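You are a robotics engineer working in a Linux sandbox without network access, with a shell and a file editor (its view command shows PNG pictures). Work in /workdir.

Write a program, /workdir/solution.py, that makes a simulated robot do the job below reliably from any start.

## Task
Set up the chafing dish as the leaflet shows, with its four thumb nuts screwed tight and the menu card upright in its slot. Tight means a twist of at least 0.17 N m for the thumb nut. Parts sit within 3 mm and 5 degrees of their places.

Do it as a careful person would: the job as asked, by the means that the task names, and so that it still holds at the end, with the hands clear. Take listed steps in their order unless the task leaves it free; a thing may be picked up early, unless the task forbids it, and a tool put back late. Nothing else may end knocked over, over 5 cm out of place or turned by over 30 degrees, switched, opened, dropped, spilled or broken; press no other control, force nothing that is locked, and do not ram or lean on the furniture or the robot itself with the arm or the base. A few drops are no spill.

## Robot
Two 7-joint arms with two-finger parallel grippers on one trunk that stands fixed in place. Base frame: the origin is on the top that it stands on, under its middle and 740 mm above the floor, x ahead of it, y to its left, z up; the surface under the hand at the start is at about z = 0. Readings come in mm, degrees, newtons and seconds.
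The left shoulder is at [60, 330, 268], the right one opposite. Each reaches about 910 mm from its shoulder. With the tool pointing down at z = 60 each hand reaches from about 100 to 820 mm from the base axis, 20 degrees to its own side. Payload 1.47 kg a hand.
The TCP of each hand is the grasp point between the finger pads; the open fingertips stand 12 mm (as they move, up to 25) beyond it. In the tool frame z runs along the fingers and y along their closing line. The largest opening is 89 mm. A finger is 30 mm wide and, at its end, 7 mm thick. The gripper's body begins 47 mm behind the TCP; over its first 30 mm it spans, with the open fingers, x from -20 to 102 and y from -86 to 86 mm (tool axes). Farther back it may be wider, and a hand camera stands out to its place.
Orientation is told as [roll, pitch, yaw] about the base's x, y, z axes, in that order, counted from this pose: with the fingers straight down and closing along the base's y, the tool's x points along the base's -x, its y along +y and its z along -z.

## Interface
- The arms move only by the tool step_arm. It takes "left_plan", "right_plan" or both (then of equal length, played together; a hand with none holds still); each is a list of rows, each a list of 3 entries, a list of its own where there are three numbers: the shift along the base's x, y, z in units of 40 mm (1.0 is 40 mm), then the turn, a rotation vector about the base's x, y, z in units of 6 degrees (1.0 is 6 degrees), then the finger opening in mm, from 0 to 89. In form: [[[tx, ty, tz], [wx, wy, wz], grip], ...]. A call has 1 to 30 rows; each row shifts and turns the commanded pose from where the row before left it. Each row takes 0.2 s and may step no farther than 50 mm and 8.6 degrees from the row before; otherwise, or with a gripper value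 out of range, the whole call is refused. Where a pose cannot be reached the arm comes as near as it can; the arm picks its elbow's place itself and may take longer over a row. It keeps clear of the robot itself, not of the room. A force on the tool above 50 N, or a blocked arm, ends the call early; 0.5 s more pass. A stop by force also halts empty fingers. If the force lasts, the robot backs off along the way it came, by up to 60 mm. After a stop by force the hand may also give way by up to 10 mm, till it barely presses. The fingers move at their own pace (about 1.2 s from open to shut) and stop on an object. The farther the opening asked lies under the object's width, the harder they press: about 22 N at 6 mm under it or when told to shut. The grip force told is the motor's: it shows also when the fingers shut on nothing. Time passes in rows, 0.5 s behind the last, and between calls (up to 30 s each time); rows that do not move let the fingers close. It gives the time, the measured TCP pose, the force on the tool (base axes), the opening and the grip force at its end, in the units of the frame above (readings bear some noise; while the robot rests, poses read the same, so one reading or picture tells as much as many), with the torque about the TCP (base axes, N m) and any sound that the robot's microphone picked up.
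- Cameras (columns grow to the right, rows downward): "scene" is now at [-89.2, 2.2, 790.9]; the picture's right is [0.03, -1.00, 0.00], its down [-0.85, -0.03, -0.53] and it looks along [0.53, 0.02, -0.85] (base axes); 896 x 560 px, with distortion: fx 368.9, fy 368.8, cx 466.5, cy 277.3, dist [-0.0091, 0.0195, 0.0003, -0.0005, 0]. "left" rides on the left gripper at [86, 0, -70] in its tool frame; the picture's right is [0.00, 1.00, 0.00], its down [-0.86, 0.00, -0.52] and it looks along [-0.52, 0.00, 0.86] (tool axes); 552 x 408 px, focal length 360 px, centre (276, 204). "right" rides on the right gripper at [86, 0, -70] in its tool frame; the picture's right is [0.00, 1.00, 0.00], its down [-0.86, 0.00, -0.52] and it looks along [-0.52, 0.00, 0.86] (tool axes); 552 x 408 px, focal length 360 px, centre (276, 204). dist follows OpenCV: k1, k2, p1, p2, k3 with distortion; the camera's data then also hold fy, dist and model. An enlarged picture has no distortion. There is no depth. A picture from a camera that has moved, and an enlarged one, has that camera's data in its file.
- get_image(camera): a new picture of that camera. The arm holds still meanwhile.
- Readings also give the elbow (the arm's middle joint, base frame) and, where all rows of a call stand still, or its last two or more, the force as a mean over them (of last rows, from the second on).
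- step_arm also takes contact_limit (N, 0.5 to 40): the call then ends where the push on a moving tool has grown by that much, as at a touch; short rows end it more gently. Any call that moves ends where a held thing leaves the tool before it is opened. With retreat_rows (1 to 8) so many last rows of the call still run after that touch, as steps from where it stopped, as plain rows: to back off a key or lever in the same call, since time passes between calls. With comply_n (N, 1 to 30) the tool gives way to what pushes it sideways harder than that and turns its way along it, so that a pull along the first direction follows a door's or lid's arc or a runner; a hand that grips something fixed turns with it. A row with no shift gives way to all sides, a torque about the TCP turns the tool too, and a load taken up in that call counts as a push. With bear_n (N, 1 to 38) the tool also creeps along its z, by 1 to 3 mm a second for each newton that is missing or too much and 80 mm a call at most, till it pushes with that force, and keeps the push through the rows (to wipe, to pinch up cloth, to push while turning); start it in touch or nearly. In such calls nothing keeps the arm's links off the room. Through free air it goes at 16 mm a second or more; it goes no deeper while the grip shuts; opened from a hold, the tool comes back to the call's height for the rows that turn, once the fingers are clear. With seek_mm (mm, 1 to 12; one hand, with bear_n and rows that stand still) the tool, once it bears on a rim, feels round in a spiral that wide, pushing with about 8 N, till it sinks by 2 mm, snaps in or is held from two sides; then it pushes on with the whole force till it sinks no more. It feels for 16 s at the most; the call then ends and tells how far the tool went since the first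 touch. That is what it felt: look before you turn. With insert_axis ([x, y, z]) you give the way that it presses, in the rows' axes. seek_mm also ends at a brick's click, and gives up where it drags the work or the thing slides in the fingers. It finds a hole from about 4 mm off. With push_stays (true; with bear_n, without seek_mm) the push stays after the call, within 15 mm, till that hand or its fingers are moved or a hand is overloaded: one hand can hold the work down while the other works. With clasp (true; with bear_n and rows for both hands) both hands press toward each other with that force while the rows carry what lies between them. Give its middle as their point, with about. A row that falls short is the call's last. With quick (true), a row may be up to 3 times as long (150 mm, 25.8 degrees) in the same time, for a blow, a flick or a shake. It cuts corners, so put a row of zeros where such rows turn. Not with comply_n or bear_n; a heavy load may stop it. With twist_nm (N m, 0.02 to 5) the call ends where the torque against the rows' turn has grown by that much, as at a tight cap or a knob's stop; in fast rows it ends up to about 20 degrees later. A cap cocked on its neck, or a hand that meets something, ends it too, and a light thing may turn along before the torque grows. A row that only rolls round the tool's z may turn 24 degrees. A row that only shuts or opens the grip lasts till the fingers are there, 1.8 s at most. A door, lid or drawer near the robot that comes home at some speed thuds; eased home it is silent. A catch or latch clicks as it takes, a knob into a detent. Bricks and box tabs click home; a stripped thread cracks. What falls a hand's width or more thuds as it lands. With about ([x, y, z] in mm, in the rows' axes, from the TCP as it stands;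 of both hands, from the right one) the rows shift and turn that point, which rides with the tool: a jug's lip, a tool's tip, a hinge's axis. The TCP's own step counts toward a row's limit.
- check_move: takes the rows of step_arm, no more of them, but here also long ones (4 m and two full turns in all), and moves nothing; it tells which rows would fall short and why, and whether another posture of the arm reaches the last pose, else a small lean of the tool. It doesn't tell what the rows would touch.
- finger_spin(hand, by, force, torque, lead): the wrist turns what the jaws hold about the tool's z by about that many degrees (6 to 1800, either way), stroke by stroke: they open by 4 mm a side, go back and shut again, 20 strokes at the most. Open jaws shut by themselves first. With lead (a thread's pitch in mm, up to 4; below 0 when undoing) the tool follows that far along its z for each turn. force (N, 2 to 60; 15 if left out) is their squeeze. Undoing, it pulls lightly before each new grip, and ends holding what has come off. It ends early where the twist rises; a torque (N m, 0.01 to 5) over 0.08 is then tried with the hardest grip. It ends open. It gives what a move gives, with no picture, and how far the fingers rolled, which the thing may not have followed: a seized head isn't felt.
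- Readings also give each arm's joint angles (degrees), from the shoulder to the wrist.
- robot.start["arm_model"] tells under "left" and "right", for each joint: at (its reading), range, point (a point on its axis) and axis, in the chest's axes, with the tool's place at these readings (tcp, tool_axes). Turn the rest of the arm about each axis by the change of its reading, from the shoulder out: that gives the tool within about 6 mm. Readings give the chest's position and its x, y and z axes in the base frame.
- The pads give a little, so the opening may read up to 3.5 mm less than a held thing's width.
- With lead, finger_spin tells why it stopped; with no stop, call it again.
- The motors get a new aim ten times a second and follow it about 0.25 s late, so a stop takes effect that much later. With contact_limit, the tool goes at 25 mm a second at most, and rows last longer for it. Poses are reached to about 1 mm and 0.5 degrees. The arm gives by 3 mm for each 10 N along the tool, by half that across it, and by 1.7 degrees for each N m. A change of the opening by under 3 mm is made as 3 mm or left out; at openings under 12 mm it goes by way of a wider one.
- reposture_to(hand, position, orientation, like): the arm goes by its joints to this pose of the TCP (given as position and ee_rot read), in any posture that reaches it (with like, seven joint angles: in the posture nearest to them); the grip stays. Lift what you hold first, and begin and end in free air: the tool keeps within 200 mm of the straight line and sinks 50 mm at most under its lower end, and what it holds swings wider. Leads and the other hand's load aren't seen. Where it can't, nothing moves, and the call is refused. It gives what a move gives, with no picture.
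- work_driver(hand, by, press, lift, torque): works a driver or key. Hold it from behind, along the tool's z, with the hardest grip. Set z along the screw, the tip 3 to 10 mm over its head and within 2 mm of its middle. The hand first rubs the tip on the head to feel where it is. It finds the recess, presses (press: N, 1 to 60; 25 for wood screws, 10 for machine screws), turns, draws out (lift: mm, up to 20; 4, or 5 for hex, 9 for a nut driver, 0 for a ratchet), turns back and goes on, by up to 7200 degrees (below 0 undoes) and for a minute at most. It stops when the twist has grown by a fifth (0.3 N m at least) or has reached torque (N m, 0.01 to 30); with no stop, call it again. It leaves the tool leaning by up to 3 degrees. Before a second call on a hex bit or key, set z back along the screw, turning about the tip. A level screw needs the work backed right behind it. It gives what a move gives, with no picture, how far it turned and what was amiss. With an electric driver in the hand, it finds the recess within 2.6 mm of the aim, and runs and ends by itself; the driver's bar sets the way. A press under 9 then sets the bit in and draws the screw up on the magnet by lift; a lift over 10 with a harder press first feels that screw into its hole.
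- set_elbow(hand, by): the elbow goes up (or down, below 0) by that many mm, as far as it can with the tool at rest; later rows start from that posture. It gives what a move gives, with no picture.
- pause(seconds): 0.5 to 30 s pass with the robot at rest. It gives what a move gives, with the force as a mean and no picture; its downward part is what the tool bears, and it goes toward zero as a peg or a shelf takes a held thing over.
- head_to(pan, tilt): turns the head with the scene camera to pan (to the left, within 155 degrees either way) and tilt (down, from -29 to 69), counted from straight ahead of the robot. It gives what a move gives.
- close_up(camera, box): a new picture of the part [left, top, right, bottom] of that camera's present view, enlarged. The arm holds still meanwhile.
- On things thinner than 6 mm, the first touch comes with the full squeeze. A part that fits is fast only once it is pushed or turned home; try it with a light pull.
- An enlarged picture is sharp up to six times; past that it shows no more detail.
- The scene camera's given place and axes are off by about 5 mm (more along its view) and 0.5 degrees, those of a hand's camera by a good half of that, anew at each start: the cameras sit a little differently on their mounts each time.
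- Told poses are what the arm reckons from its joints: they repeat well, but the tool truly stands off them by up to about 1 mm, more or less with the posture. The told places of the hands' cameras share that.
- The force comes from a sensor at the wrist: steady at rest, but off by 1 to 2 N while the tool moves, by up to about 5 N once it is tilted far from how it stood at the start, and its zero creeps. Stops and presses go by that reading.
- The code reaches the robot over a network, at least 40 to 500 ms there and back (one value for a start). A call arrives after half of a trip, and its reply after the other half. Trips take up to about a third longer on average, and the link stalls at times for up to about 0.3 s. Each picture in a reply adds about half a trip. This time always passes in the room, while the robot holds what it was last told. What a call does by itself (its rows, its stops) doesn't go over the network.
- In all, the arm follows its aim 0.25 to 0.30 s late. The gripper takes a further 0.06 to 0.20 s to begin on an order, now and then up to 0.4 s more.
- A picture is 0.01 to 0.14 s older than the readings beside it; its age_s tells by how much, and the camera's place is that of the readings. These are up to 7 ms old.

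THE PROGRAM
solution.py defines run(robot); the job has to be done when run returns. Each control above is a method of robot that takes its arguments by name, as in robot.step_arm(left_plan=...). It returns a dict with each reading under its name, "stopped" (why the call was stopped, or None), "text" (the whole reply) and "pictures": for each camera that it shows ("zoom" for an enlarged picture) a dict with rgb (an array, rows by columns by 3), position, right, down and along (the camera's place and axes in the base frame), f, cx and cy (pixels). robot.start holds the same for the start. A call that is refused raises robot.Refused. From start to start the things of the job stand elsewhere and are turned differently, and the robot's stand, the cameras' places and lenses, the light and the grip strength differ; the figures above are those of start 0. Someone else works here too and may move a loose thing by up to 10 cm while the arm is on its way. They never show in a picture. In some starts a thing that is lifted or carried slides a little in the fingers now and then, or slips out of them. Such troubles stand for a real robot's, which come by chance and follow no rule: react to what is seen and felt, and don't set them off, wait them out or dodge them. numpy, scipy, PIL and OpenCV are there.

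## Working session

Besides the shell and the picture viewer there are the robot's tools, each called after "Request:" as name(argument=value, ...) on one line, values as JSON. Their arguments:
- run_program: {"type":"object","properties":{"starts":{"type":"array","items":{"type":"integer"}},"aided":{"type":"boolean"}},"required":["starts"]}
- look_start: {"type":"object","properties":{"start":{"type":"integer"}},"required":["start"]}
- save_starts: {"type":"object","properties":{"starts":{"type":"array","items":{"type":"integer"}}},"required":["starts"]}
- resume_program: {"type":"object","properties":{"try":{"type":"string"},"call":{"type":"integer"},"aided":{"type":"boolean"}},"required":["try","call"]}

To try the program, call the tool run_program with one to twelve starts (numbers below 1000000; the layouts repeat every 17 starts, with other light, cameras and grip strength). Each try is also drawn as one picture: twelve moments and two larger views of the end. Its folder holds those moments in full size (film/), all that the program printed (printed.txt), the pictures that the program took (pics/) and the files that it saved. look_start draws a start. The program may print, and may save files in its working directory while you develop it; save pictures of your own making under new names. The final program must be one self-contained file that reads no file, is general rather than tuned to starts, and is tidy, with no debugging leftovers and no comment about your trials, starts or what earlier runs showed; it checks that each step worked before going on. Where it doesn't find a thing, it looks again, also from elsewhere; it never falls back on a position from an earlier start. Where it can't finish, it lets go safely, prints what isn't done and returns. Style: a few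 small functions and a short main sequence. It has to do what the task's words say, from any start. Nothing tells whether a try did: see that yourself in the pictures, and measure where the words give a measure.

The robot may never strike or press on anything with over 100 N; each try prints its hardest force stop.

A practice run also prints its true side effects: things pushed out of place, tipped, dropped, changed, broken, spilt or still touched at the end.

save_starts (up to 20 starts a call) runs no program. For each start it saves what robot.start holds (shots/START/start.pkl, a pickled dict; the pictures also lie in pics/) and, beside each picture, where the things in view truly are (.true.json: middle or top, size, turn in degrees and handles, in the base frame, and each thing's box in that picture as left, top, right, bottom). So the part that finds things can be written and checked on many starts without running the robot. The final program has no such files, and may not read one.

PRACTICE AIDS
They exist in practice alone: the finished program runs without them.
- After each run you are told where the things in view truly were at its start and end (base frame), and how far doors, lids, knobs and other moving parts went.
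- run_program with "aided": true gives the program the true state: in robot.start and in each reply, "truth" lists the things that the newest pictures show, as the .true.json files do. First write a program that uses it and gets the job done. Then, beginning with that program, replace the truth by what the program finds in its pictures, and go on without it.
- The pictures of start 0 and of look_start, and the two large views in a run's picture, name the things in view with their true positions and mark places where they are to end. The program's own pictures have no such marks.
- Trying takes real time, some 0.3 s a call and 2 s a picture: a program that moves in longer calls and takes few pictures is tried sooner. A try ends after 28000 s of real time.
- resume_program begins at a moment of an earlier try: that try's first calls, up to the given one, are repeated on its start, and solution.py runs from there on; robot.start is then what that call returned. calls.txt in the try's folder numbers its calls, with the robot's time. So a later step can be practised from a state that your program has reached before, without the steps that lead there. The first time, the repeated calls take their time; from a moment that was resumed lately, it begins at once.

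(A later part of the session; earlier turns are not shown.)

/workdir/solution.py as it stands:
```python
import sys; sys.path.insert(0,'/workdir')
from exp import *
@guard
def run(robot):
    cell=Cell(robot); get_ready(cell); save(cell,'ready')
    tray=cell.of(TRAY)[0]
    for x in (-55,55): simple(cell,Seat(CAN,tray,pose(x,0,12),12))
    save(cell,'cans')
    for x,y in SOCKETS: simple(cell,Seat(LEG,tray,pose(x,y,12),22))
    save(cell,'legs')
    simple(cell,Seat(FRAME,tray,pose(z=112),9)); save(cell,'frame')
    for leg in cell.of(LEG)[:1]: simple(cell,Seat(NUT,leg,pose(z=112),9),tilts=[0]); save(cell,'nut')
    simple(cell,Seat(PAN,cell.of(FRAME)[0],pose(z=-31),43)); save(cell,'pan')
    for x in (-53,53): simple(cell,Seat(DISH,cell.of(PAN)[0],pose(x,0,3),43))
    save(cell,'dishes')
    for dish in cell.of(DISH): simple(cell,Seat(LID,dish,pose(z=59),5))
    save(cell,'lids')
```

View /workdir/runs/013_start0/film.png

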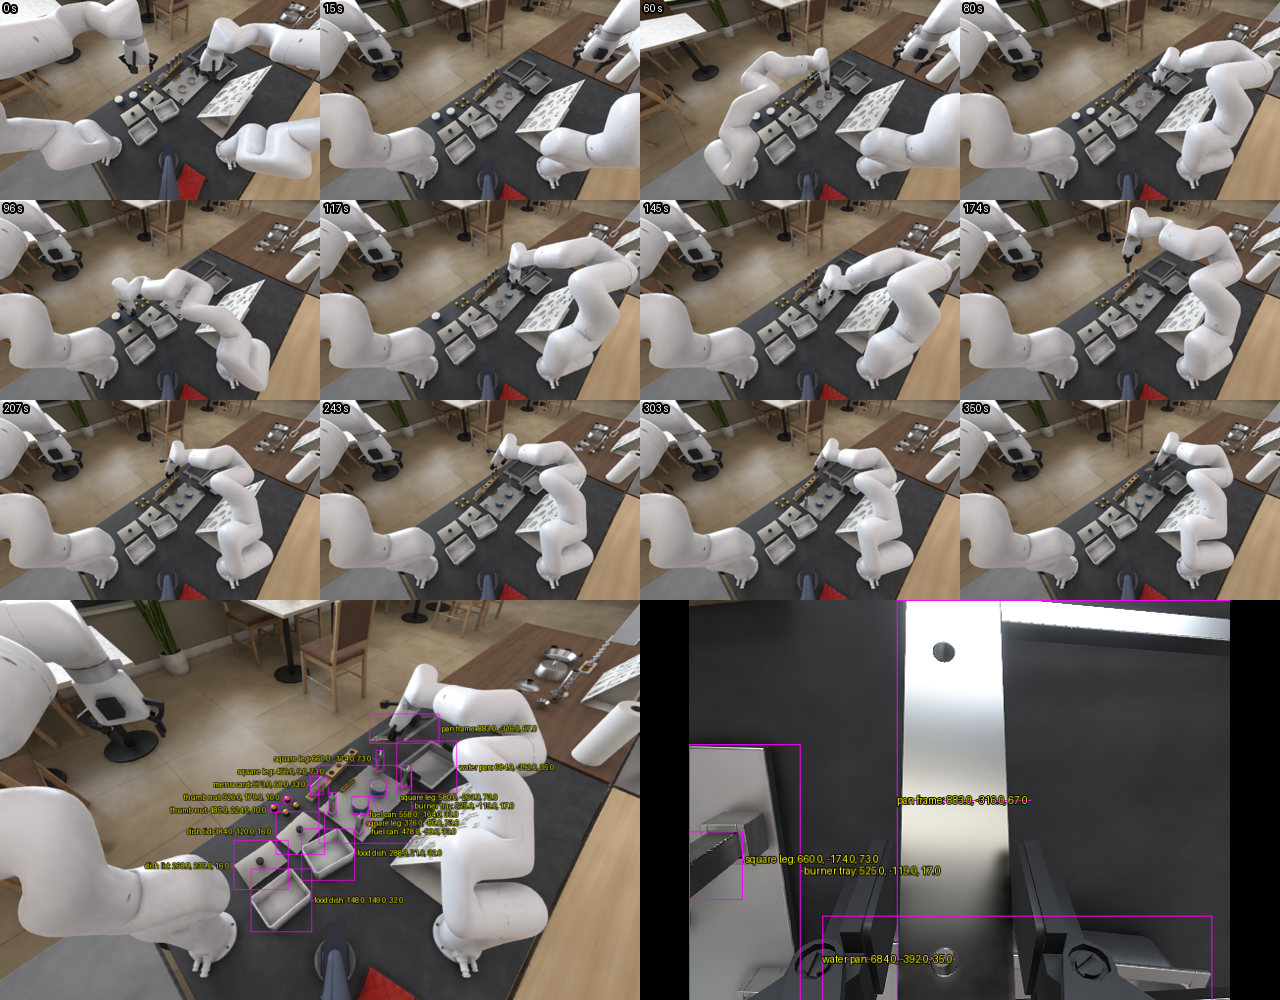

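```bash
cd /workdir; wc -l src/*.py dev.py exp.py solution.py; cat src/a_geometry.py src/b_parts.py
```

```text
   70 src/a_geometry.py
  165 src/b_parts.py
  183 src/c_vision.py
  101 src/d_reach.py
  162 src/e_robot.py
  119 src/f_finding.py
  174 src/g_handling.py
  121 dev.py
   34 exp.py
   17 solution.py
 1146 total
"""Sets up the chafing dish in the leaflet's order.

Parts are found by fitting their edges in the pictures, carried along paths that are checked against
a model of the table, set down by touch and then looked at again. Units: mm, degrees, newtons.
"""
from dataclasses import dataclass, field
from itertools import product

import cv2
import numpy as np
from scipy.ndimage import gaussian_filter1d
from scipy.spatial.transform import Rotation


class Trouble(Exception):
    """A step didn't work out."""


# ---------------------------------------------------------------- poses

EYE = np.eye(4)
DOWN = np.diag([-1.0, 1, -1, 1])
CORNERS = list(product((-1, 1), (-1, 1)))
inv, norm = np.linalg.inv, np.linalg.norm


def pose(x=0, y=0, z=0, yaw=0, pitch=0, roll=0):
    T = np.eye(4)
    T[:3, :3] = Rotation.from_euler("xyz", [roll, pitch, yaw], degrees=True).as_matrix()
    T[:3, 3] = x, y, z
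    return T


def from_axes(x, y, z, origin):
    T = np.eye(4)
    T[:3] = np.transpose([x, y, z, origin])
    return T


def from_twist(twist):
    return from_axes(*cv2.Rodrigues(np.radians(twist[3:]))[0].T, twist[:3])


def apply(T, points):
    return np.asarray(points) @ T[:3, :3].T + T[:3, 3]


def shifted(T, x=0, y=0, z=0):
    T = T.copy()
    T[:3, 3] += x, y, z
    return T


def turn_between(A, B):
    """The rotation vector, in base axes, that turns pose A into pose B."""
    return np.degrees(cv2.Rodrigues(B[:3, :3] @ A[:3, :3].T)[0].ravel())


def distance(A, B):
    return norm(A[:3, 3] - B[:3, 3])


def heading(vector):
    return np.degrees(np.arctan2(vector[1], vector[0]))


def lean(T):
    return np.degrees(np.arccos(np.clip(T[2, 2], -1, 1)))


# ---------------------------------------------------------------- the kit

GREY, YELLOW = 0, 1


def edge_rows(points, tangents, sign, channel):
    """Edge samples; sign tells whether the inside is higher (1) or lower (-1) in the channel, or either (0)."""
    tangents = tangents / norm(tangents, axis=1)[:, None]
    return np.c_[points, tangents, np.full(len(points), sign), np.full(len(points), channel)]


def outline(corners, count, sign, channel=GREY):
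    """Samples spread evenly round a polygon that runs anticlockwise as the camera sees it."""
    sides = np.roll(corners, -1, 0) - corners
    lengths = norm(sides, axis=1)
    along = (np.arange(count) + 0.5) / count * lengths.sum()
    i = np.searchsorted(lengths.cumsum(), along)
    part = 1 - (lengths.cumsum()[i] - along) / lengths[i]
    return edge_rows(corners[i] + part[:, None] * sides[i], sides[i], sign, channel)


def oblong(width, depth, z, x=0, y=0):
    return np.array([[x + a * width / 2, y + b * depth / 2, z] for a, b in ((-1, -1), (1, -1), (1, 1), (-1, 1))])


def circle(radius, z, x=0, y=0):
    a = np.radians(np.arange(0, 360, 10))
    return np.c_[x + radius * np.cos(a), y + radius * np.sin(a), np.full(len(a), z)]


def block(width, depth, foot, top, x=0, y=0, frame=EYE):
    return frame @ pose(x, y, (foot + top) / 2), np.array([width, depth, top - foot]) / 2


def disc(radius, foot, top, x=0):
    return [block(1.9 * radius, 1.1 * radius, foot, top, frame=pose(x, yaw=yaw)) for yaw in (0, 60, 120)]


def walls(width, depth, thick, foot, top, x=0, y=0):
    return ([block(thick, depth, foot, top, x + s * (width - thick) / 2, y) for s in (-1, 1)]
            + [block(width, thick, foot, top, x, y + s * (depth - thick) / 2) for s in (-1, 1)])


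@dataclass(frozen=True)
class Hold:
    """Where the fingers may take a part: a spot, the lowest level they reach and the way they close."""
    x: float
    y: float
    low: float
    yaw: float
    width: float
    cost: float = 0


@dataclass(eq=False)
class Kind:
    name: str
    size: float
    period: int                                     # it looks the same after this turn; 0 if round
    edges: list
    solids: list
    hulls: list = field(default_factory=list)       # convex bodies seen by their silhouettes
    holds: list = field(default_factory=list)
    tint: float = -1                                # the least yellowness of its middle


@dataclass(eq=False)
class Part:
    kind: Kind
    pose: np.ndarray
    seated: bool = False

    @property
    def solids(self):
        return [(self.pose @ frame, half) for frame, half in self.kind.solids]

    @property
    def corners(self):
        return np.vstack([apply(frame, list(product(*zip(-half, half)))) for frame, half in self.solids])

    def moved(self, move):
        return Part(self.kind, move @ self.pose)


def all_round(low, width, step=15):
    return [Hold(0, 0, low, yaw, width) for yaw in range(0, 360, step)]


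def both_ways(x, y, low, yaw, width, cost=0):
    return [Hold(s * x, s * y, low, yaw + flip, width, cost) for s in (-1, 1) for flip in (0, 180)]


SOCKETS = [(137 * a, 60 * b) for a, b in CORNERS]
BOARD = pose(roll=60) @ pose(y=151.5)

TRAY = Kind(
    "burner tray", 310, 360,
    edges=[outline(oblong(310, 202, 12, y=-11), 72, 1), outline(oblong(80, 12.8, 24, y=-102), 10, 1, YELLOW)]
    + [outline(oblong(16.6, 16.6, 34, x, y), 8, -1) for x, y in SOCKETS]
    + [outline(circle(30.5, 24, x), 12, -1) for x in (-55, 55)],
    solids=[block(310, 202, 0, 12, y=-11)] + walls(80, 12.8, 4, 12, 24, y=-102)
    + [wall for x, y in SOCKETS for wall in walls(24.6, 24.6, 4, 12, 34, x, y)])
CAN = Kind(
    "fuel can", 58, 0,
    edges=[outline(circle(27.75, 39.8), 36, 0), outline(circle(29.4, 4.5), 32, -1, YELLOW),
           outline(circle(29.4, 35), 32, 1, YELLOW)],
    solids=disc(29, 0, 40),
    holds=all_round(17, 58))
LEG = Kind(
    "leg", 60, 90,
    edges=[outline(oblong(15.7, 15.7, 100), 20, 0)],
    hulls=[(np.r_[oblong(15.8, 15.8, 0), oblong(15.8, 15.8, 100)], 40, 0, GREY),
           (np.r_[circle(3.1, 104), circle(3.1, 120.2), circle(2.1, 121.2)], 12, 0, GREY)],
    solids=[block(16, 16, 0, 100), block(6, 6, 100, 121)],
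    holds=all_round(79, 16, 90))
FRAME = Kind(
    "pan frame", 306, 180,
    edges=[outline(oblong(306, 178, 12), 96, 1), outline(oblong(223, 153, 12), 72, -1)]
    + [outline(circle(3.9, 12, x, y), 8, -1) for x, y in SOCKETS],
    solids=[block(41.5, 178, 0, 12, x=s * 132.25) for s in (-1, 1)]
    + [block(223, 12.5, 0, 12, y=s * 82.75) for s in (-1, 1)],
    holds=[hold for y in (-30, -15, 0, 15, 30) for hold in both_ways(132.25, y, 1.2, 90, 41.5, abs(y) / 3)])
NUT = Kind(
    "thumb nut", 25, 0,
    edges=[],
    hulls=[(np.r_[circle(12.3, 0), circle(12.3, 13), circle(10, 16.8), circle(3, 20)], 32, 1, YELLOW)],
    solids=disc(12.5, 0, 19),
    holds=all_round(2.5, 25), tint=0.33)
PAN = Kind(
    "water pan", 236, 180,
    edges=[outline(oblong(236, 166, 46), 80, 1), outline(oblong(215, 145, 46), 48, 0)],
    solids=walls(220, 150, 3, 0, 43) + walls(236, 166, 11, 43, 46) + [block(220, 150, 0, 3)]
    + [block(4, 50, 46, 70, x=s * 116) for s in (-1, 1)],
    holds=both_ways(116, 0, 48, 90, 4))
DISH = Kind(
    "food dish", 138, 180,
    edges=[outline(oblong(101.5, 137.5, 63.5), 56, 1), outline(oblong(95, 131, 63.5), 56, -1)],
    solids=walls(102, 138, 3.5, 0, 64) + [block(102, 138, 0, 3)],
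    holds=both_ways(49, 0, 46, 90, 4) + both_ways(0, 67, 46, 0, 4, 8))
LID = Kind(
    "dish lid", 138, 180,
    edges=[outline(oblong(100, 138, 8), 56, 1)],
    hulls=[(np.r_[circle(12, 20), circle(12, 30)], 20, -1, GREY)],
    solids=[block(100, 138, 5, 8)] + disc(12, 8, 31),
    holds=all_round(13, 24))
CARD = Kind(
    "menu card", 70, 180,
    edges=[outline(oblong(69, 4, 55), 24, 1)],
    hulls=[(np.r_[oblong(70, 4, 13), oblong(70, 4, 55)], 32, 1, GREY)],
    solids=[block(70, 4, 0, 55)],
    holds=[Hold(0, 0, 46, yaw, 4) for yaw in (0, 180)])
RACK = Kind(
    "rack", 320, 360,
    edges=[outline(oblong(320, 36, 5, x=-10), 64, 1, YELLOW)],
    hulls=[(np.r_[oblong(190, 36, 0, x=-75), oblong(190, 36, 25, x=-75)], 40, 1, YELLOW)],
    solids=[block(320, 36, 0, 5, x=-10), block(190, 36, 5, 25, x=-75), block(86, 18, 5, 17, x=95)])
EASEL = Kind(
    "leaflet", 426, 360,
    edges=[outline(apply(BOARD, oblong(426, 303, 0)), 64, 0), outline(oblong(400, 193, 3, y=96.5), 32, 1)],
    solids=[block(426, 303, -3, 0, frame=BOARD), block(400, 193, 0, 3, y=96.5)])

FULL_RACK = [Part(RACK, EYE), Part(CARD, pose(95, 0, 5))] + [Part(LEG, pose(-50 * i, 0, 5)) for i in range(4)]
KIT = {TRAY: 1, EASEL: 1, RACK: 1, FRAME: 1, PAN: 1, DISH: 2, LID: 2, CAN: 2, NUT: 4, LEG: 4, CARD: 1}
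```

```bash
cd /workdir; cat src/c_vision.py src/d_reach.py
```

```text
# ---------------------------------------------------------------- seeing

ON_TABLE = np.array([30, 30, 0.01, 0.01, 0.01, 15])
ROUGH = np.array([30, 30, 4, 0.5, 0.5, 15])
ANY_WAY = np.array([15, 15, 15, 10, 10, 10])
FIXED = np.full(6, 1e-4)


def blocked(points, eye, solids):
    """Which points are hidden from the eye by these boxes."""
    if not solids:
        return np.zeros(len(points), bool)
    frames, half = np.array([s[0] for s in solids]), np.array([s[1] for s in solids])[:, None] - 0.6
    start = (points[None] - frames[:, None, :3, 3]) @ frames[:, :3, :3]
    ray = (eye - points)[None] @ frames[:, :3, :3] + 1e-9
    a, b = (-half - start) / ray, (half - start) / ray
    enter, leave = np.minimum(a, b).max(2), np.maximum(a, b).min(2)
    return ((enter < leave) & (enter > 0) & (enter < 1)).any(0)


class Picture:
    """An undistorted picture, as a grey and a yellowness channel, with its camera."""

    def __init__(self, data, mount=EYE, fingers=()):
        self.told = from_axes(data["right"], data["down"], data["along"], data["position"])
        self.pose = self.told @ mount
        self.f, self.centre = data["f"], np.array([data["cx"], data["cy"]])
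        self.fingers = list(fingers)
        rgb = data["rgb"].astype("f")
        smooth = cv2.GaussianBlur(rgb, (0, 0), 1)
        warm, blue = smooth[..., :2].mean(2), smooth[..., 2]
        self.channels = np.array([rgb.mean(2), (warm - blue) / (warm + blue + 12)])
        self.size = np.array(rgb.shape[1::-1])

    def project(self, points):
        local = (points - self.pose[:3, 3]) @ self.pose[:3, :3]
        return local[..., :2] / np.maximum(local[..., 2:], 1) * self.f + self.centre

    def scale(self, points):
        """Pixels to the mm at these points."""
        return self.f / np.maximum((points - self.pose[:3, 3]) @ self.pose[:3, 2], 1)

    def inside(self, pixels, rim=4):
        return ((pixels > rim) & (pixels < self.size - rim)).all(-1)

    def tint(self, part):
        """The yellowness of the picture where the part's middle is."""
        pixels = self.project((part.corners + 2 * part.corners.mean(0)) / 3).astype(int).clip(0, self.size - 1)
        return np.median(self.channels[YELLOW, pixels[:, 1], pixels[:, 0]])

    def edges(self, parts, solids=()):
        """The parts' unhidden edge samples: points, pixels, inward normals in the picture, signs, channels."""
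        eye, samples = self.pose[:3, 3], []
        for part in parts:
            T, rows = part.pose, np.vstack(part.kind.edges or [np.zeros((0, 8))])
            rows = [rows[~blocked(apply(T, rows[:, :3]), eye, part.solids)]]
            for corners, count, sign, channel in part.kind.hulls:
                order = cv2.convexHull(self.project(apply(T, corners)).astype("f"), clockwise=True, returnPoints=False)
                rows.append(outline(corners[order.ravel()], count, sign, channel))
            rows = np.vstack(rows)
            rows[:, :3], rows[:, 3:6] = apply(T, rows[:, :3]), rows[:, 3:6] @ T[:3, :3].T
            others = [solid for other in parts if other is not part for solid in other.solids]
            samples.append(rows[~blocked(rows[:, :3], eye, self.fingers + list(solids) + others)])
        rows = np.vstack(samples)
        pixels = self.project(rows[:, :3])
        along = self.project(rows[:, :3] + rows[:, 3:6]) - pixels
        normals = along[:, ::-1] * [1, -1] / (norm(along, axis=1)[:, None] + 1e-9)
        return rows[:, :3], pixels, normals, rows[:, 6], rows[:, 7].astype(int)

    def match(self, parts, reach, solids):
        """For each edge sample in view: how far (mm) along its normal the picture shows an edge, if at all."""
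        sample = self.edges(parts, solids)
        points, pixels, normals, signs, channels = [a[self.inside(sample[1])] for a in sample]
        if not len(points):
            return points, normals, np.zeros(0), np.zeros(0, bool)
        scale = self.scale(points)
        span = np.clip(reach * scale, 2, 45)[:, None]
        steps = np.arange(-int(span.max() + 3), int(span.max() + 3) + 0.1, 0.5)
        sideways = normals[:, ::-1] * [-1, 1]
        profile = np.zeros((len(points), len(steps)))
        for aside, channel in product((-3, -1.5, 0, 1.5, 3), set(channels)):
            grid = (pixels + aside * sideways - 0.5)[:, None] + steps[:, None] * normals[:, None]
            values = cv2.remap(self.channels[channel], grid.astype("f"), None, cv2.INTER_LINEAR,
                               borderMode=cv2.BORDER_REPLICATE)
            profile += values * (channels == channel)[:, None] / 5
        slope = 2 * gaussian_filter1d(profile, 1.6, axis=1, order=1)
        slope = np.where(signs[:, None] == 0, abs(slope), slope * signs[:, None])
        strength = slope / np.where(channels[:, None] == GREY, 0.03 * (profile + 25), 0.008)
        peak = (slope >= np.roll(slope, 1, 1)) & (slope >= np.roll(slope, -1, 1)) & (abs(steps) <= span)
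        merit = peak * (strength > 1) * np.sqrt(np.maximum(slope, 0)) * np.exp(-(steps / span) ** 2)
        i, k = np.arange(len(points)), merit.argmax(1).clip(1, len(steps) - 2)
        before, at, after = slope[i, k - 1], slope[i, k], slope[i, k + 1]
        offset = steps[k] + 0.25 * (before - after) / np.minimum(before - 2 * at + after, -1e-9)
        return points, normals, offset / scale, merit[i, k] > 0

    def direction_maps(self, slack):
        """Edge strength within `slack` pixels, for each channel: 16 directions, then 16 of either sign."""
        maps = []
        for image, floor in ((np.log(self.channels[GREY] + 15), 0.035), (self.channels[YELLOW], 0.02)):
            gy, gx = np.gradient(cv2.GaussianBlur(image, (0, 0), max(0.8, slack / 3)))
            size = np.hypot(gx, gy) + 1e-9
            weight = size ** 2 / (size ** 2 + (floor / max(1, slack / 3)) ** 2)
            kernel = np.ones((2 * round(slack) + 1,) * 2, "u1")
            signed = []
            for a in np.arange(16) * np.pi / 8:
                facing = ((gx * float(np.cos(a)) + gy * float(np.sin(a))) / size - 0.7).clip(0) / 0.3
                near = cv2.dilate((255 * facing * weight).astype("u1"), kernel)
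                signed.append(cv2.blur(near, kernel.shape))
            maps += signed + [np.maximum(signed[k], signed[k - 8]) for k in range(16)]
        maps = np.array(maps)
        maps[:, [0, -1]] = maps[:, :, [0, -1]] = 60
        return maps


@dataclass
class Fit:
    move: np.ndarray
    quality: float                                  # the share of the edge samples in view that the pictures show
    count: int
    mount: np.ndarray


def fit(parts, pictures, spread=ON_TABLE, axes=None, solids=(), reach=6, mount_spread=FIXED):
    """The move, of about `spread` along and about `axes`, that lays the parts' edges on the pictures' edges."""
    axes = pose(*parts[0].pose[:3, 3]) if axes is None else axes
    move, mount = EYE, inv(pictures[0].told) @ pictures[0].pose
    prior, x = 1.0 / np.r_[spread, mount_spread] ** 2, np.zeros(12)
    if not parts[0].kind.period:
        prior[5] = 1e6
    for span in np.geomspace(reach, 1, 7):
        rows, misses, hits = [], [], []
        for picture in pictures:
            points, normals, offset, found = picture.match([p.moved(move) for p in parts], span, solids)
            hits.append(found & (abs(offset) < np.maximum(0.7, 1.1 / picture.scale(points))))
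            seen = apply(inv(picture.pose), points)
            pull = np.c_[normals, -(normals * seen[:, :2]).sum(1) / seen[:, 2]]
            push = pull @ picture.pose[:3, :3].T @ axes[:3, :3]
            arm = apply(inv(axes), points) - x[:3]
            rows.append(np.c_[push, np.radians(np.cross(arm, push)), -pull, -np.radians(np.cross(seen, pull))][found])
            misses.append(offset[found])
        J, miss, step = np.vstack(rows), np.concatenate(misses), np.zeros(12)
        for softness in (1, 0.5, 0.3, 0.3):
            weight = 2 / (1 + ((miss - J @ step) / (softness * span)) ** 2) ** 2
            step = np.linalg.solve(J.T * weight @ J + np.diag(prior), J.T @ (weight * miss) - prior * x)
        x += step
        move = axes @ from_twist(x[:6]) @ inv(axes)
        if mount_spread is not FIXED:
            for picture in pictures:
                picture.pose = picture.told @ mount @ from_twist(x[6:])
    hits = np.concatenate(hits)
    return Fit(move, hits.sum() / (len(hits) + 3), len(hits), mount @ from_twist(x[6:]))


def search(parts, picture, area, count=4):
    """The likeliest places for a group of parts, given at the origin, within area = (x0, x1, y0, y1)."""
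    kind = parts[0].kind
    step = np.clip(kind.size / 25, 2, 12)
    middle = np.array([np.mean(area[:2]), np.mean(area[2:]), 0])
    maps = picture.direction_maps(np.clip(0.6 * step * picture.scale(middle), 1, 9))
    period = kind.period if lean(parts[0].pose) < 1 else 360
    yaws = np.arange(0, period or 1, np.degrees(2.2 * step / kind.size))
    tile = np.arange(-15, 16) * step
    shifts = np.array(list(product(tile, tile, [0])), "f")
    centres = [np.arange(low + tile[-1], high + tile[-1], 31 * step) for low, high in (area[:2], area[2:])]
    found = []
    for x, y in product(*centres):
        if not picture.inside(picture.project(apply(pose(x, y), tile[-1] * oblong(2, 2, 0))), -60).any():
            continue
        for yaw in yaws:
            T = pose(x, y, 0, yaw)
            sample = picture.edges([part.moved(T) for part in parts])
            points, _, normals, signs, channels = [a[::1 + len(a) // 80] for a in sample]
            way = np.round(np.arctan2(normals[:, 1], normals[:, 0]) * 8 / np.pi + 8 * (signs < 0)).astype(int) % 16
            pixels = picture.project(points + shifts[:, None]).astype(int).clip(0, picture.size - 1)
            score = maps[32 * channels + 16 * (signs == 0) + way, pixels[..., 1], pixels[..., 0]].sum(1)
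            found += [(score[i] / (len(points) + 3), shifted(T, *shifts[i])) for i in np.argsort(score)[:-40:-3]]
    best = []
    for _, T in sorted(found, key=lambda item: -item[0])[:3000]:
        if len(best) < count and all(distance(T, other) > 0.2 * kind.size + 10 for other in best):
            best.append(T)
    return best


# ---------------------------------------------------------------- the arms' shape and reach

SIDES = {"left": -1, "right": 1}
CAMERA = from_axes([0, 1, 0], [-0.8563, 0, -0.5165], [-0.5165, 0, 0.8563], [86, 0, -70])
LINKS = np.array([[0, 0, 0], [0, 0, 293], [52.5, 0, 0], [-77.5, 0, 342.5], [0, 0, 0], [-76, 0, 97], [0, 0, 150]])
LIMITS = np.array([[-150, -100, -150, 38, -150, 8, -166], [150, 110, 150, 170, 150, 170, 166]])
TOOL = 7
ARM_BALLS = np.array(                               # link, place in the link's frame, radius
    [[1, 0, 0, z, 57] for z in range(120, 300, 40)]
    + [[3, 0, y, 0, 62] for y in (-40, 40)]
    + [[3, -77.5, 0, z, 58] for z in range(20, 340, 50)]
    + [[5, 0, y, 0, 55] for y in (-35, 35)]
    + [[5, -76, 0, z, 55] for z in (0, 45, 90)])
FURNITURE = [block(3000, 3000, -50, 0), block(70, 60, 0, 900, x=-10), block(90, 50, 230, 310, x=15)]
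FURNITURE += [block(120, 120, 0, 200, 60, 330 * side) for side in (-1, 1)]


def link_frames(side, joints):
    """The frame of each joint, then that of the tool."""
    T, frames = shifted(EYE, 60, -330 * side, 268), []
    for i, angle in enumerate(np.radians(joints)):
        c, s, turn = np.cos(angle), np.sin(angle), np.eye(4)
        turn[:3, :3] = [[c, 0, s], [0, 1, 0], [-s, 0, c]] if i % 2 else [[c, -s * side, 0], [s * side, c, 0], [0, 0, 1]]
        frames.append(T @ turn)
        T = shifted(frames[-1], *frames[-1][:3, :3] @ LINKS[i])
    return np.array(frames + [T @ np.diag([-1.0, -1, 1, 1])])


def solve_joints(side, T, swivel, guess=None):
    """The joint angles for tool pose T with the third joint at `swivel`; None if out of reach."""
    wrist = apply(T, [0, 0, -247]) - [60, -330 * side, 268]
    if norm(wrist) > 725:
        return None
    roll = side * (180 - (heading(-T[:3, 0]) - heading(wrist)) % 360)
    joints = np.array([side * heading(wrist) - 0.8 * swivel, 10, swivel, 100, 0, 70, roll] if guess is None else guess)
    free = [0, 1, 3, 4, 5, 6]
    for _ in range(30):
        frames = link_frames(side, joints)
        miss = np.r_[T[:3, 3] - frames[TOOL, :3, 3], 200 * np.radians(turn_between(frames[TOOL], T))]
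        if abs(miss).max() < 0.05:
            if guess is None:
                joints[6] = (joints[6] + 180) % 360 - 180
            return joints if ((joints > LIMITS[0]) & (joints < LIMITS[1])).all() else None
        axes = np.array([frames[i, :3, 1] if i % 2 else side * frames[i, :3, 2] for i in free])
        J = np.vstack([np.cross(axes, frames[TOOL, :3, 3] - frames[free, :3, 3]).T, 200 * axes.T])
        step = np.degrees(np.linalg.solve(J.T @ J + 4 * np.eye(6), J.T @ miss))
        joints[free] += step * min(1, 25 / abs(step).max())
    return None


def raised(joints, angle):
    """The posture with the whole arm swung up about the shoulder."""
    return joints + angle * np.array([0, -1, 0, 0, 0, 1, 0])


def fingertip(gap):
    """How far the fingertips stand beyond the TCP at this opening."""
    return np.sqrt(55 ** 2 - (gap / 2 - 9) ** 2) - 30


def finger_solids(T, gap):
    tip, half = fingertip(gap), gap / 2
    return [block(width, thick, foot, top, y=s * (half + aside), frame=T) for s in (-1, 1)
            for width, thick, aside, foot, top in ((31, 8, 4, tip - 12, tip + 1), (33, 15, 7.5, -40, tip - 9),
                                                   (40, 50, 27, -60, tip - 36))]


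def hand_balls(gap):
    tip, half = fingertip(gap), gap / 2
    finger = ([[x, half + 3.5, tip - z, 3.5] for x in (-11.5, -6, 0, 6, 11.5) for z in (3.5, 9)]
              + [[x, half + 6.5, tip - z, 6.5] for x in (-8.5, 0, 8.5) for z in (16, 24, 32)]
              + [[x, half + 18, tip - 44, 11] for x in (-6, 6)]
              + [[0, 37 + 0.74 * half, -43, 17], [0, 28, -72, 25], [0, 15, -105, 37], [0, 12, -145, 42]])
    balls = np.vstack([finger, np.multiply(finger, [1, -1, 1, 1]), [[84, 0, -78, 25], [50, 0, -100, 22]]])
    return np.c_[np.full(len(balls), TOOL), balls]


def load_balls(kind, carried):
    """Points all over a part that rides with the tool."""
    points = [apply(carried @ frame, list(product(*[np.linspace(-h, h, int(h // 14) + 2) for h in half])))
              for frame, half in kind.solids]
    return np.array([[TOOL, *point, 0] for point in np.vstack(points)])


def placed_balls(side, joints, balls):
    frames = link_frames(side, joints)[balls[:, 0].astype(int)]
    return np.einsum("nij,nj->ni", frames[:, :3, :3], balls[:, 1:4]) + frames[:, :3, 3], balls[:, 4]


class Room:
    """Boxes to keep clear of."""

    def __init__(self, solids):
        self.frames, self.half = np.array([s[0] for s in solids]), np.array([s[1] for s in solids])

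    def clearance(self, centres, radii):
        local = (centres[None] - self.frames[:, None, :3, 3]) @ self.frames[:, :3, :3]
        outside = np.maximum(abs(local) - self.half[:, None], 0)
        return (np.sqrt(np.einsum("ijk,ijk->ij", outside, outside).min(0)) - radii).min()
```

```bash
cd /workdir; cat src/e_robot.py src/f_finding.py
```

```text
# ---------------------------------------------------------------- the robot

SWIVELS = (0, 25, -25, 50, -50)
PARKED = np.array([0, -12, 0, 105, 0, 87, 0.0])


@dataclass
class Access:
    """A way to a tool pose: the posture in which the arm arrives over it."""
    cost: float
    joints: np.ndarray


class Arm:
    def __init__(self, cell, name):
        self.cell, self.name, self.side = cell, name, SIDES[name]
        self.mount, self.opening, self.width = EYE, 89, 0
        self.load, self.carried = None, EYE             # the part in the hand, and its pose in the tool's frame

    def read(self, what):
        return np.array(self.cell.state[f"{self.name}_{what}"], float)

    @property
    def tool(self):
        return pose(*self.read("position"), *self.read("ee_rot")[::-1]) @ DOWN

    @property
    def joints(self):
        return self.read("joint angles")

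    @property
    def solids(self):
        balls = placed_balls(self.side, self.joints, np.vstack([ARM_BALLS, hand_balls(self.opening)[-8:]]))
        return [(shifted(EYE, *centre), np.full(3, 0.8 * radius)) for centre, radius in zip(*balls)]

    def room(self, but=()):
        others = [solid for arm in self.cell.arms if arm is not self for solid in arm.solids]
        return Room(FURNITURE + others + self.cell.solids(but=(self.load, *but)))

    def order(self, control, **arguments):
        reply = self.cell.call(control, **arguments)
        if self.load:
            self.load.pose = self.tool @ self.carried
        return reply

    def slide(self, T, gap=None, pace=20, **options):
        """Takes the tool straight to pose T at `pace` mm a row; tells why it was stopped, if it was."""
        self.opening = self.opening if gap is None else float(np.clip(gap, 0, 89))
        shift, turn = T[:3, 3] - self.tool[:3, 3], turn_between(self.tool, T)
        count = int(np.clip(np.ceil(max(norm(shift) / pace, norm(turn) / 3)), 1, 30))
        rows = [[(shift / 40 / count).tolist(), (turn / 6 / count).tolist(), self.opening]] * count
        return self.order("step_arm", **{f"{self.name}_plan": rows}, **options)["stopped"]

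    def stay(self, count=1, gap=None, **options):
        """Rows that stand still, to work the fingers or to press."""
        self.opening = self.opening if gap is None else float(np.clip(gap, 0, 89))
        return self.order("step_arm", **{f"{self.name}_plan": [[[0, 0, 0], [0, 0, 0], self.opening]] * count}, **options)

    def access(self, T, gap, rise, room):
        """The best posture for coming down to tool pose T from `rise` above it; None if there is none."""
        balls, ways = np.vstack([ARM_BALLS, hand_balls(gap)]), []
        hand = balls[len(ARM_BALLS):]
        if min(room.clearance(apply(shifted(T, z=z), hand[:, 1:4]), hand[:, 4]) for z in (0, rise / 4, rise / 2)) < 0.5:
            return None
        for swivel in SWIVELS:
            low = solve_joints(self.side, T, swivel)
            high = None if low is None else solve_joints(self.side, shifted(T, z=rise), swivel, low)
            if high is not None:
                free = min(room.clearance(*placed_balls(self.side, joints, ARM_BALLS)) for joints in (low, high))
                strain = max(0, 65 - min(low[3], high[3])) + max(0, abs(low[6]) - 120) / 3 + max(0, 30 - low[5])
                if free > 2:
                    ways.append(Access(abs(swivel) / 4 + strain / 2 + max(0, 40 - free) / 2, high))
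                if free > 40:
                    break
        return min(ways, key=lambda way: way.cost, default=None)

    def route(self, goal):
        """Postures to go through from here to `goal`, with the hand and its load well clear of things."""
        room, start = self.room(), self.joints
        moving = np.vstack([hand_balls(self.opening)] + ([load_balls(self.load.kind, self.carried)] if self.load else []))
        for margin, *lifts in sorted(product((25, 12, 3, -8), *[(0, 10, 22, 40)] * 2), key=lambda c: (-c[0], sum(c))):
            balls = np.vstack([ARM_BALLS + [0, 0, 0, 0, min(margin, 0)], moving + [0, 0, 0, 0, max(margin, 1)]])
            path = [start, raised(start, lifts[0]), raised(goal, lifts[1]), goal]
            steps = [q for a, b in zip(path, path[1:]) for q in np.linspace(a, b, int(abs(a - b)[:6].max() / 2.5
                     + abs(a - b)[6] / 8) + 1, endpoint=False)[1:]]
            if all(room.clearance(*placed_balls(self.side, joints, balls)) > 0 for joints in steps[::3] + steps):
                return [q for a, b in zip(path, path[1:]) if abs(a - b).max() > 0.3
                        for q in np.linspace(a, b, int(abs(a - b)[0] / 60) + 2)[1:]]
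        raise Trouble(f"the {self.name} arm has no free path")

    def travel(self, goal):
        for joints in self.route(goal):
            T = link_frames(self.side, joints)[TOOL]
            angles = Rotation.from_matrix((T @ DOWN)[:3, :3]).as_euler("xyz", degrees=True)
            stopped = self.order("reposture_to", hand=self.name, position=T[:3, 3].tolist(),
                                 orientation=angles.tolist(), like=joints.tolist())["stopped"]
            if stopped:
                raise Trouble(f"the {self.name} arm was stopped: {stopped}")

    def park(self):
        self.travel(PARKED + [-22, 0, 0, 0, 0, 0, 0])

    def look(self, points=None):
        """A picture from this hand, enlarged on the points if any are given."""
        box = zoom_box(self.tool @ CAMERA, 360, np.array([276, 204]), np.array([552, 408]), points)
        data = self.order("close_up", camera=self.name, box=box)["pictures"]["zoom"]
        return Picture(data, self.mount, finger_solids(self.tool, self.read("finger_gap")))

    def viewpoint(self, point, span, yaws=range(0, 360, 30)):
        """A posture that has the camera look down at the point from `span` away; None if there is none."""
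        room, ways = self.room(), []
        for slant, yaw in product((15, 30, 0, 45), yaws):
            eye = pose(*point, yaw, 31.1 - slant) @ DOWN @ CAMERA
            eye[:3, 3] = point - span * eye[:3, 2]
            way = self.access(eye @ inv(CAMERA), 89, 0, room)
            if way and room.clearance(*placed_balls(self.side, way.joints, hand_balls(89))) > 25:
                ways.append((way.cost + abs(slant - 15) / 2 + abs(way.joints - self.joints).max() / 20, way.joints))
        return min(ways, key=lambda way: way[0])[1] if ways else None


def zoom_box(eye, f, centre, size, points):
    """The part of a camera's view that holds the points."""
    if points is None:
        return [0, 0, *size.tolist()]
    local = apply(inv(eye), points)
    pixels = (local[:, :2] / np.maximum(local[:, 2:], 1) * f + centre).clip(0, size)
    half = size / 2 * np.clip(((np.ptp(pixels, axis=0) + 16) / size).max(), 0.25, 1)
    middle = ((pixels.min(0) + pixels.max(0)) / 2).clip(half, size - half)
    return [*(middle - half).tolist(), *(middle + half).tolist()]


class Cell:
    """The robot, and what it knows of the things on the table."""

    def __init__(self, robot):
        self.robot, self.state, self.parts = robot, dict(robot.start), []
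        self.arms = [Arm(self, name) for name in SIDES]
        self.mount, self.head = EYE, robot.start["pictures"]["scene"]

    def call(self, control, **arguments):
        try:
            reply = getattr(self.robot, control)(**arguments)
        except self.robot.Refused as refusal:
            raise Trouble(f"{control} was refused: {refusal}") from None
        self.state.update(reply)
        return reply

    def of(self, kind, seated=None):
        return [part for part in self.parts if part.kind is kind and seated in (None, part.seated)]

    def solids(self, but=()):
        return [solid for part in self.parts if part not in but for solid in part.solids]

    def look(self, points):
        """A picture from the head, enlarged on the points."""
        head = self.head
        box = zoom_box(from_axes(head["right"], head["down"], head["along"], head["position"]), head["f"],
                       np.array([head["cx"], head["cy"]]), np.array(head["rgb"].shape[1::-1]), points)
        data = self.call("close_up", camera="scene", box=box)["pictures"]["zoom"]
        return Picture(data, self.mount, [solid for arm in self.arms for solid in arm.solids])


# ---------------------------------------------------------------- finding things

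WORK_AREA = (30, 1050, -600, 680)
SURE = {CAN: 0.5, NUT: 0.35, RACK: 0.4, LEG: 0.45, CARD: 0.45, EASEL: 0.68}


def is_sure(kind, found):
    return found.quality > SURE.get(kind, 0.6) and found.count >= 12


def around(point, reach):
    return point[0] - reach, point[0] + reach, point[1] - reach, point[1] + reach


def area_corners(area, z=0):
    return np.array(list(product(area[:2], area[2:], [z])), float)


def covers(part, point):
    corners, local = apply(inv(part.pose), part.corners), apply(inv(part.pose), point)
    return ((corners.min(0) < local) & (local < corners.max(0)))[:2].all()


def levelled(T, z=0):
    return pose(*T[:2, 3], z, heading(T[:3, 0]))


def detect(cell, group, picture, area, count=1, but=()):
    """The parts of up to `count` such groups that the picture shows in places where nothing else is known to be."""
    kind, solids, found = group[0].kind, cell.solids(but), []
    known = [part for part in cell.parts if part not in but]
    fits = [(fit([part.moved(T) for part in group], [picture], ROUGH, solids=solids, reach=10), T)
            for T in search(group, picture, area, 2 * count + 3)]
    for result, T in sorted(fits, key=lambda pair: -pair[0].quality):
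        new = [part.moved(levelled(result.move @ T)) for part in group]
        if is_sure(kind, result) and picture.tint(new[0]) > kind.tint and len(found) < count * len(group) and not any(
                covers(part, new[0].pose[:3, 3]) or covers(new[0], part.pose[:3, 3]) for part in known + found):
            found += new
    return found


def refit(cell, parts, pictures, spread=ON_TABLE, **options):
    """Fits the parts as one body, and takes their new poses if the pictures bear them out."""
    found = fit(parts, pictures, spread, solids=cell.solids(but=parts), **options)
    if is_sure(parts[0].kind, found):
        for part in parts:
            part.pose = found.move @ part.pose
    return found if is_sure(parts[0].kind, found) else None


def survey(cell, picture, area):
    """Adds the parts of the kit that are not yet known."""
    for kind, count in KIT.items():
        missing = count - len(cell.of(kind))
        if missing and kind not in (LEG, CARD):
            cell.parts += detect(cell, FULL_RACK if kind is RACK else [Part(kind, EYE)], picture, area, missing)


def views_of(cell, point, reach):
    """Pictures in which to look for something within `reach` of the point, each with the area that it covers."""
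    area = around(point, reach)
    yield cell.look(area_corners(area)), area
    for arm in sorted(cell.arms, key=lambda arm: norm(arm.tool[:2, 3] - point[:2])):
        if not arm.load:
            joints = arm.viewpoint(np.r_[point[:2], 0], 360)
            if joints is not None:
                arm.travel(joints)
                picture = arm.look()
                arm.park()
                yield picture, area


def look_for(cell, kind, near):
    """Looks for a part that is missing: where it was last, then all over the table."""
    places = [(near, 150)] + [(np.array(point), 190) for point in product((550, 250, 850), (0, 330, -330))]
    for point, reach in places:
        for picture, area in views_of(cell, point, reach):
            found = detect(cell, [Part(kind, EYE)], picture, area)
            if found:
                cell.parts += found
                return
    raise Trouble(f"a {kind.name} can't be found")


def calibrate(arm):
    """Finds how the hand's camera truly sits, from views of the tray from all sides."""
    cell, pictures = arm.cell, []
    tray = cell.of(TRAY)[0]
    for first, x, span in ((0, 0, 330), (90, 90, 200), (180, 0, 330), (270, -90, 200)):
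        joints = arm.viewpoint(apply(tray.pose, [x, -11, 12]), span, range(first, first + 90, 30))
        if joints is not None:
            arm.travel(joints)
            pictures.append(arm.look())
            if not refit(cell, [tray], pictures[-1:], ROUGH, reach=15):
                raise Trouble("the tray is not where it was seen")
            tray.pose = levelled(tray.pose)
    found = refit(cell, [tray], pictures, [5, 5, 0.1, 0.02, 0.02, 2], reach=8, mount_spread=[3, 3, 3, 0.4, 0.4, 0.4])
    arm.mount = found.mount
    arm.park()


def get_ready(cell):
    for arm in cell.arms:
        arm.slide(shifted(arm.tool, z=430 - arm.tool[2, 3]), pace=35)
    for arm in cell.arms:
        arm.park()
    cell.call("head_to", pan=0, tilt=52)
    cell.head = cell.call("get_image", camera="scene")["pictures"]["scene"]
    overview = cell.look(area_corners((130, 900, -480, 480)))
    survey(cell, overview, WORK_AREA)
    for arm in cell.arms:
        calibrate(arm)
    cell.mount = fit(cell.of(TRAY), [overview], FIXED, reach=15, mount_spread=[5, 5, 7, 0.5, 0.5, 0.5]).mount
    racked = cell.of(RACK) + cell.of(CARD) + cell.of(LEG)
    for group in [racked] + [[part] for part in cell.parts if part not in racked + cell.of(TRAY)]:
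        refit(cell, group, [overview], reach=12)
    survey(cell, overview, WORK_AREA)
```

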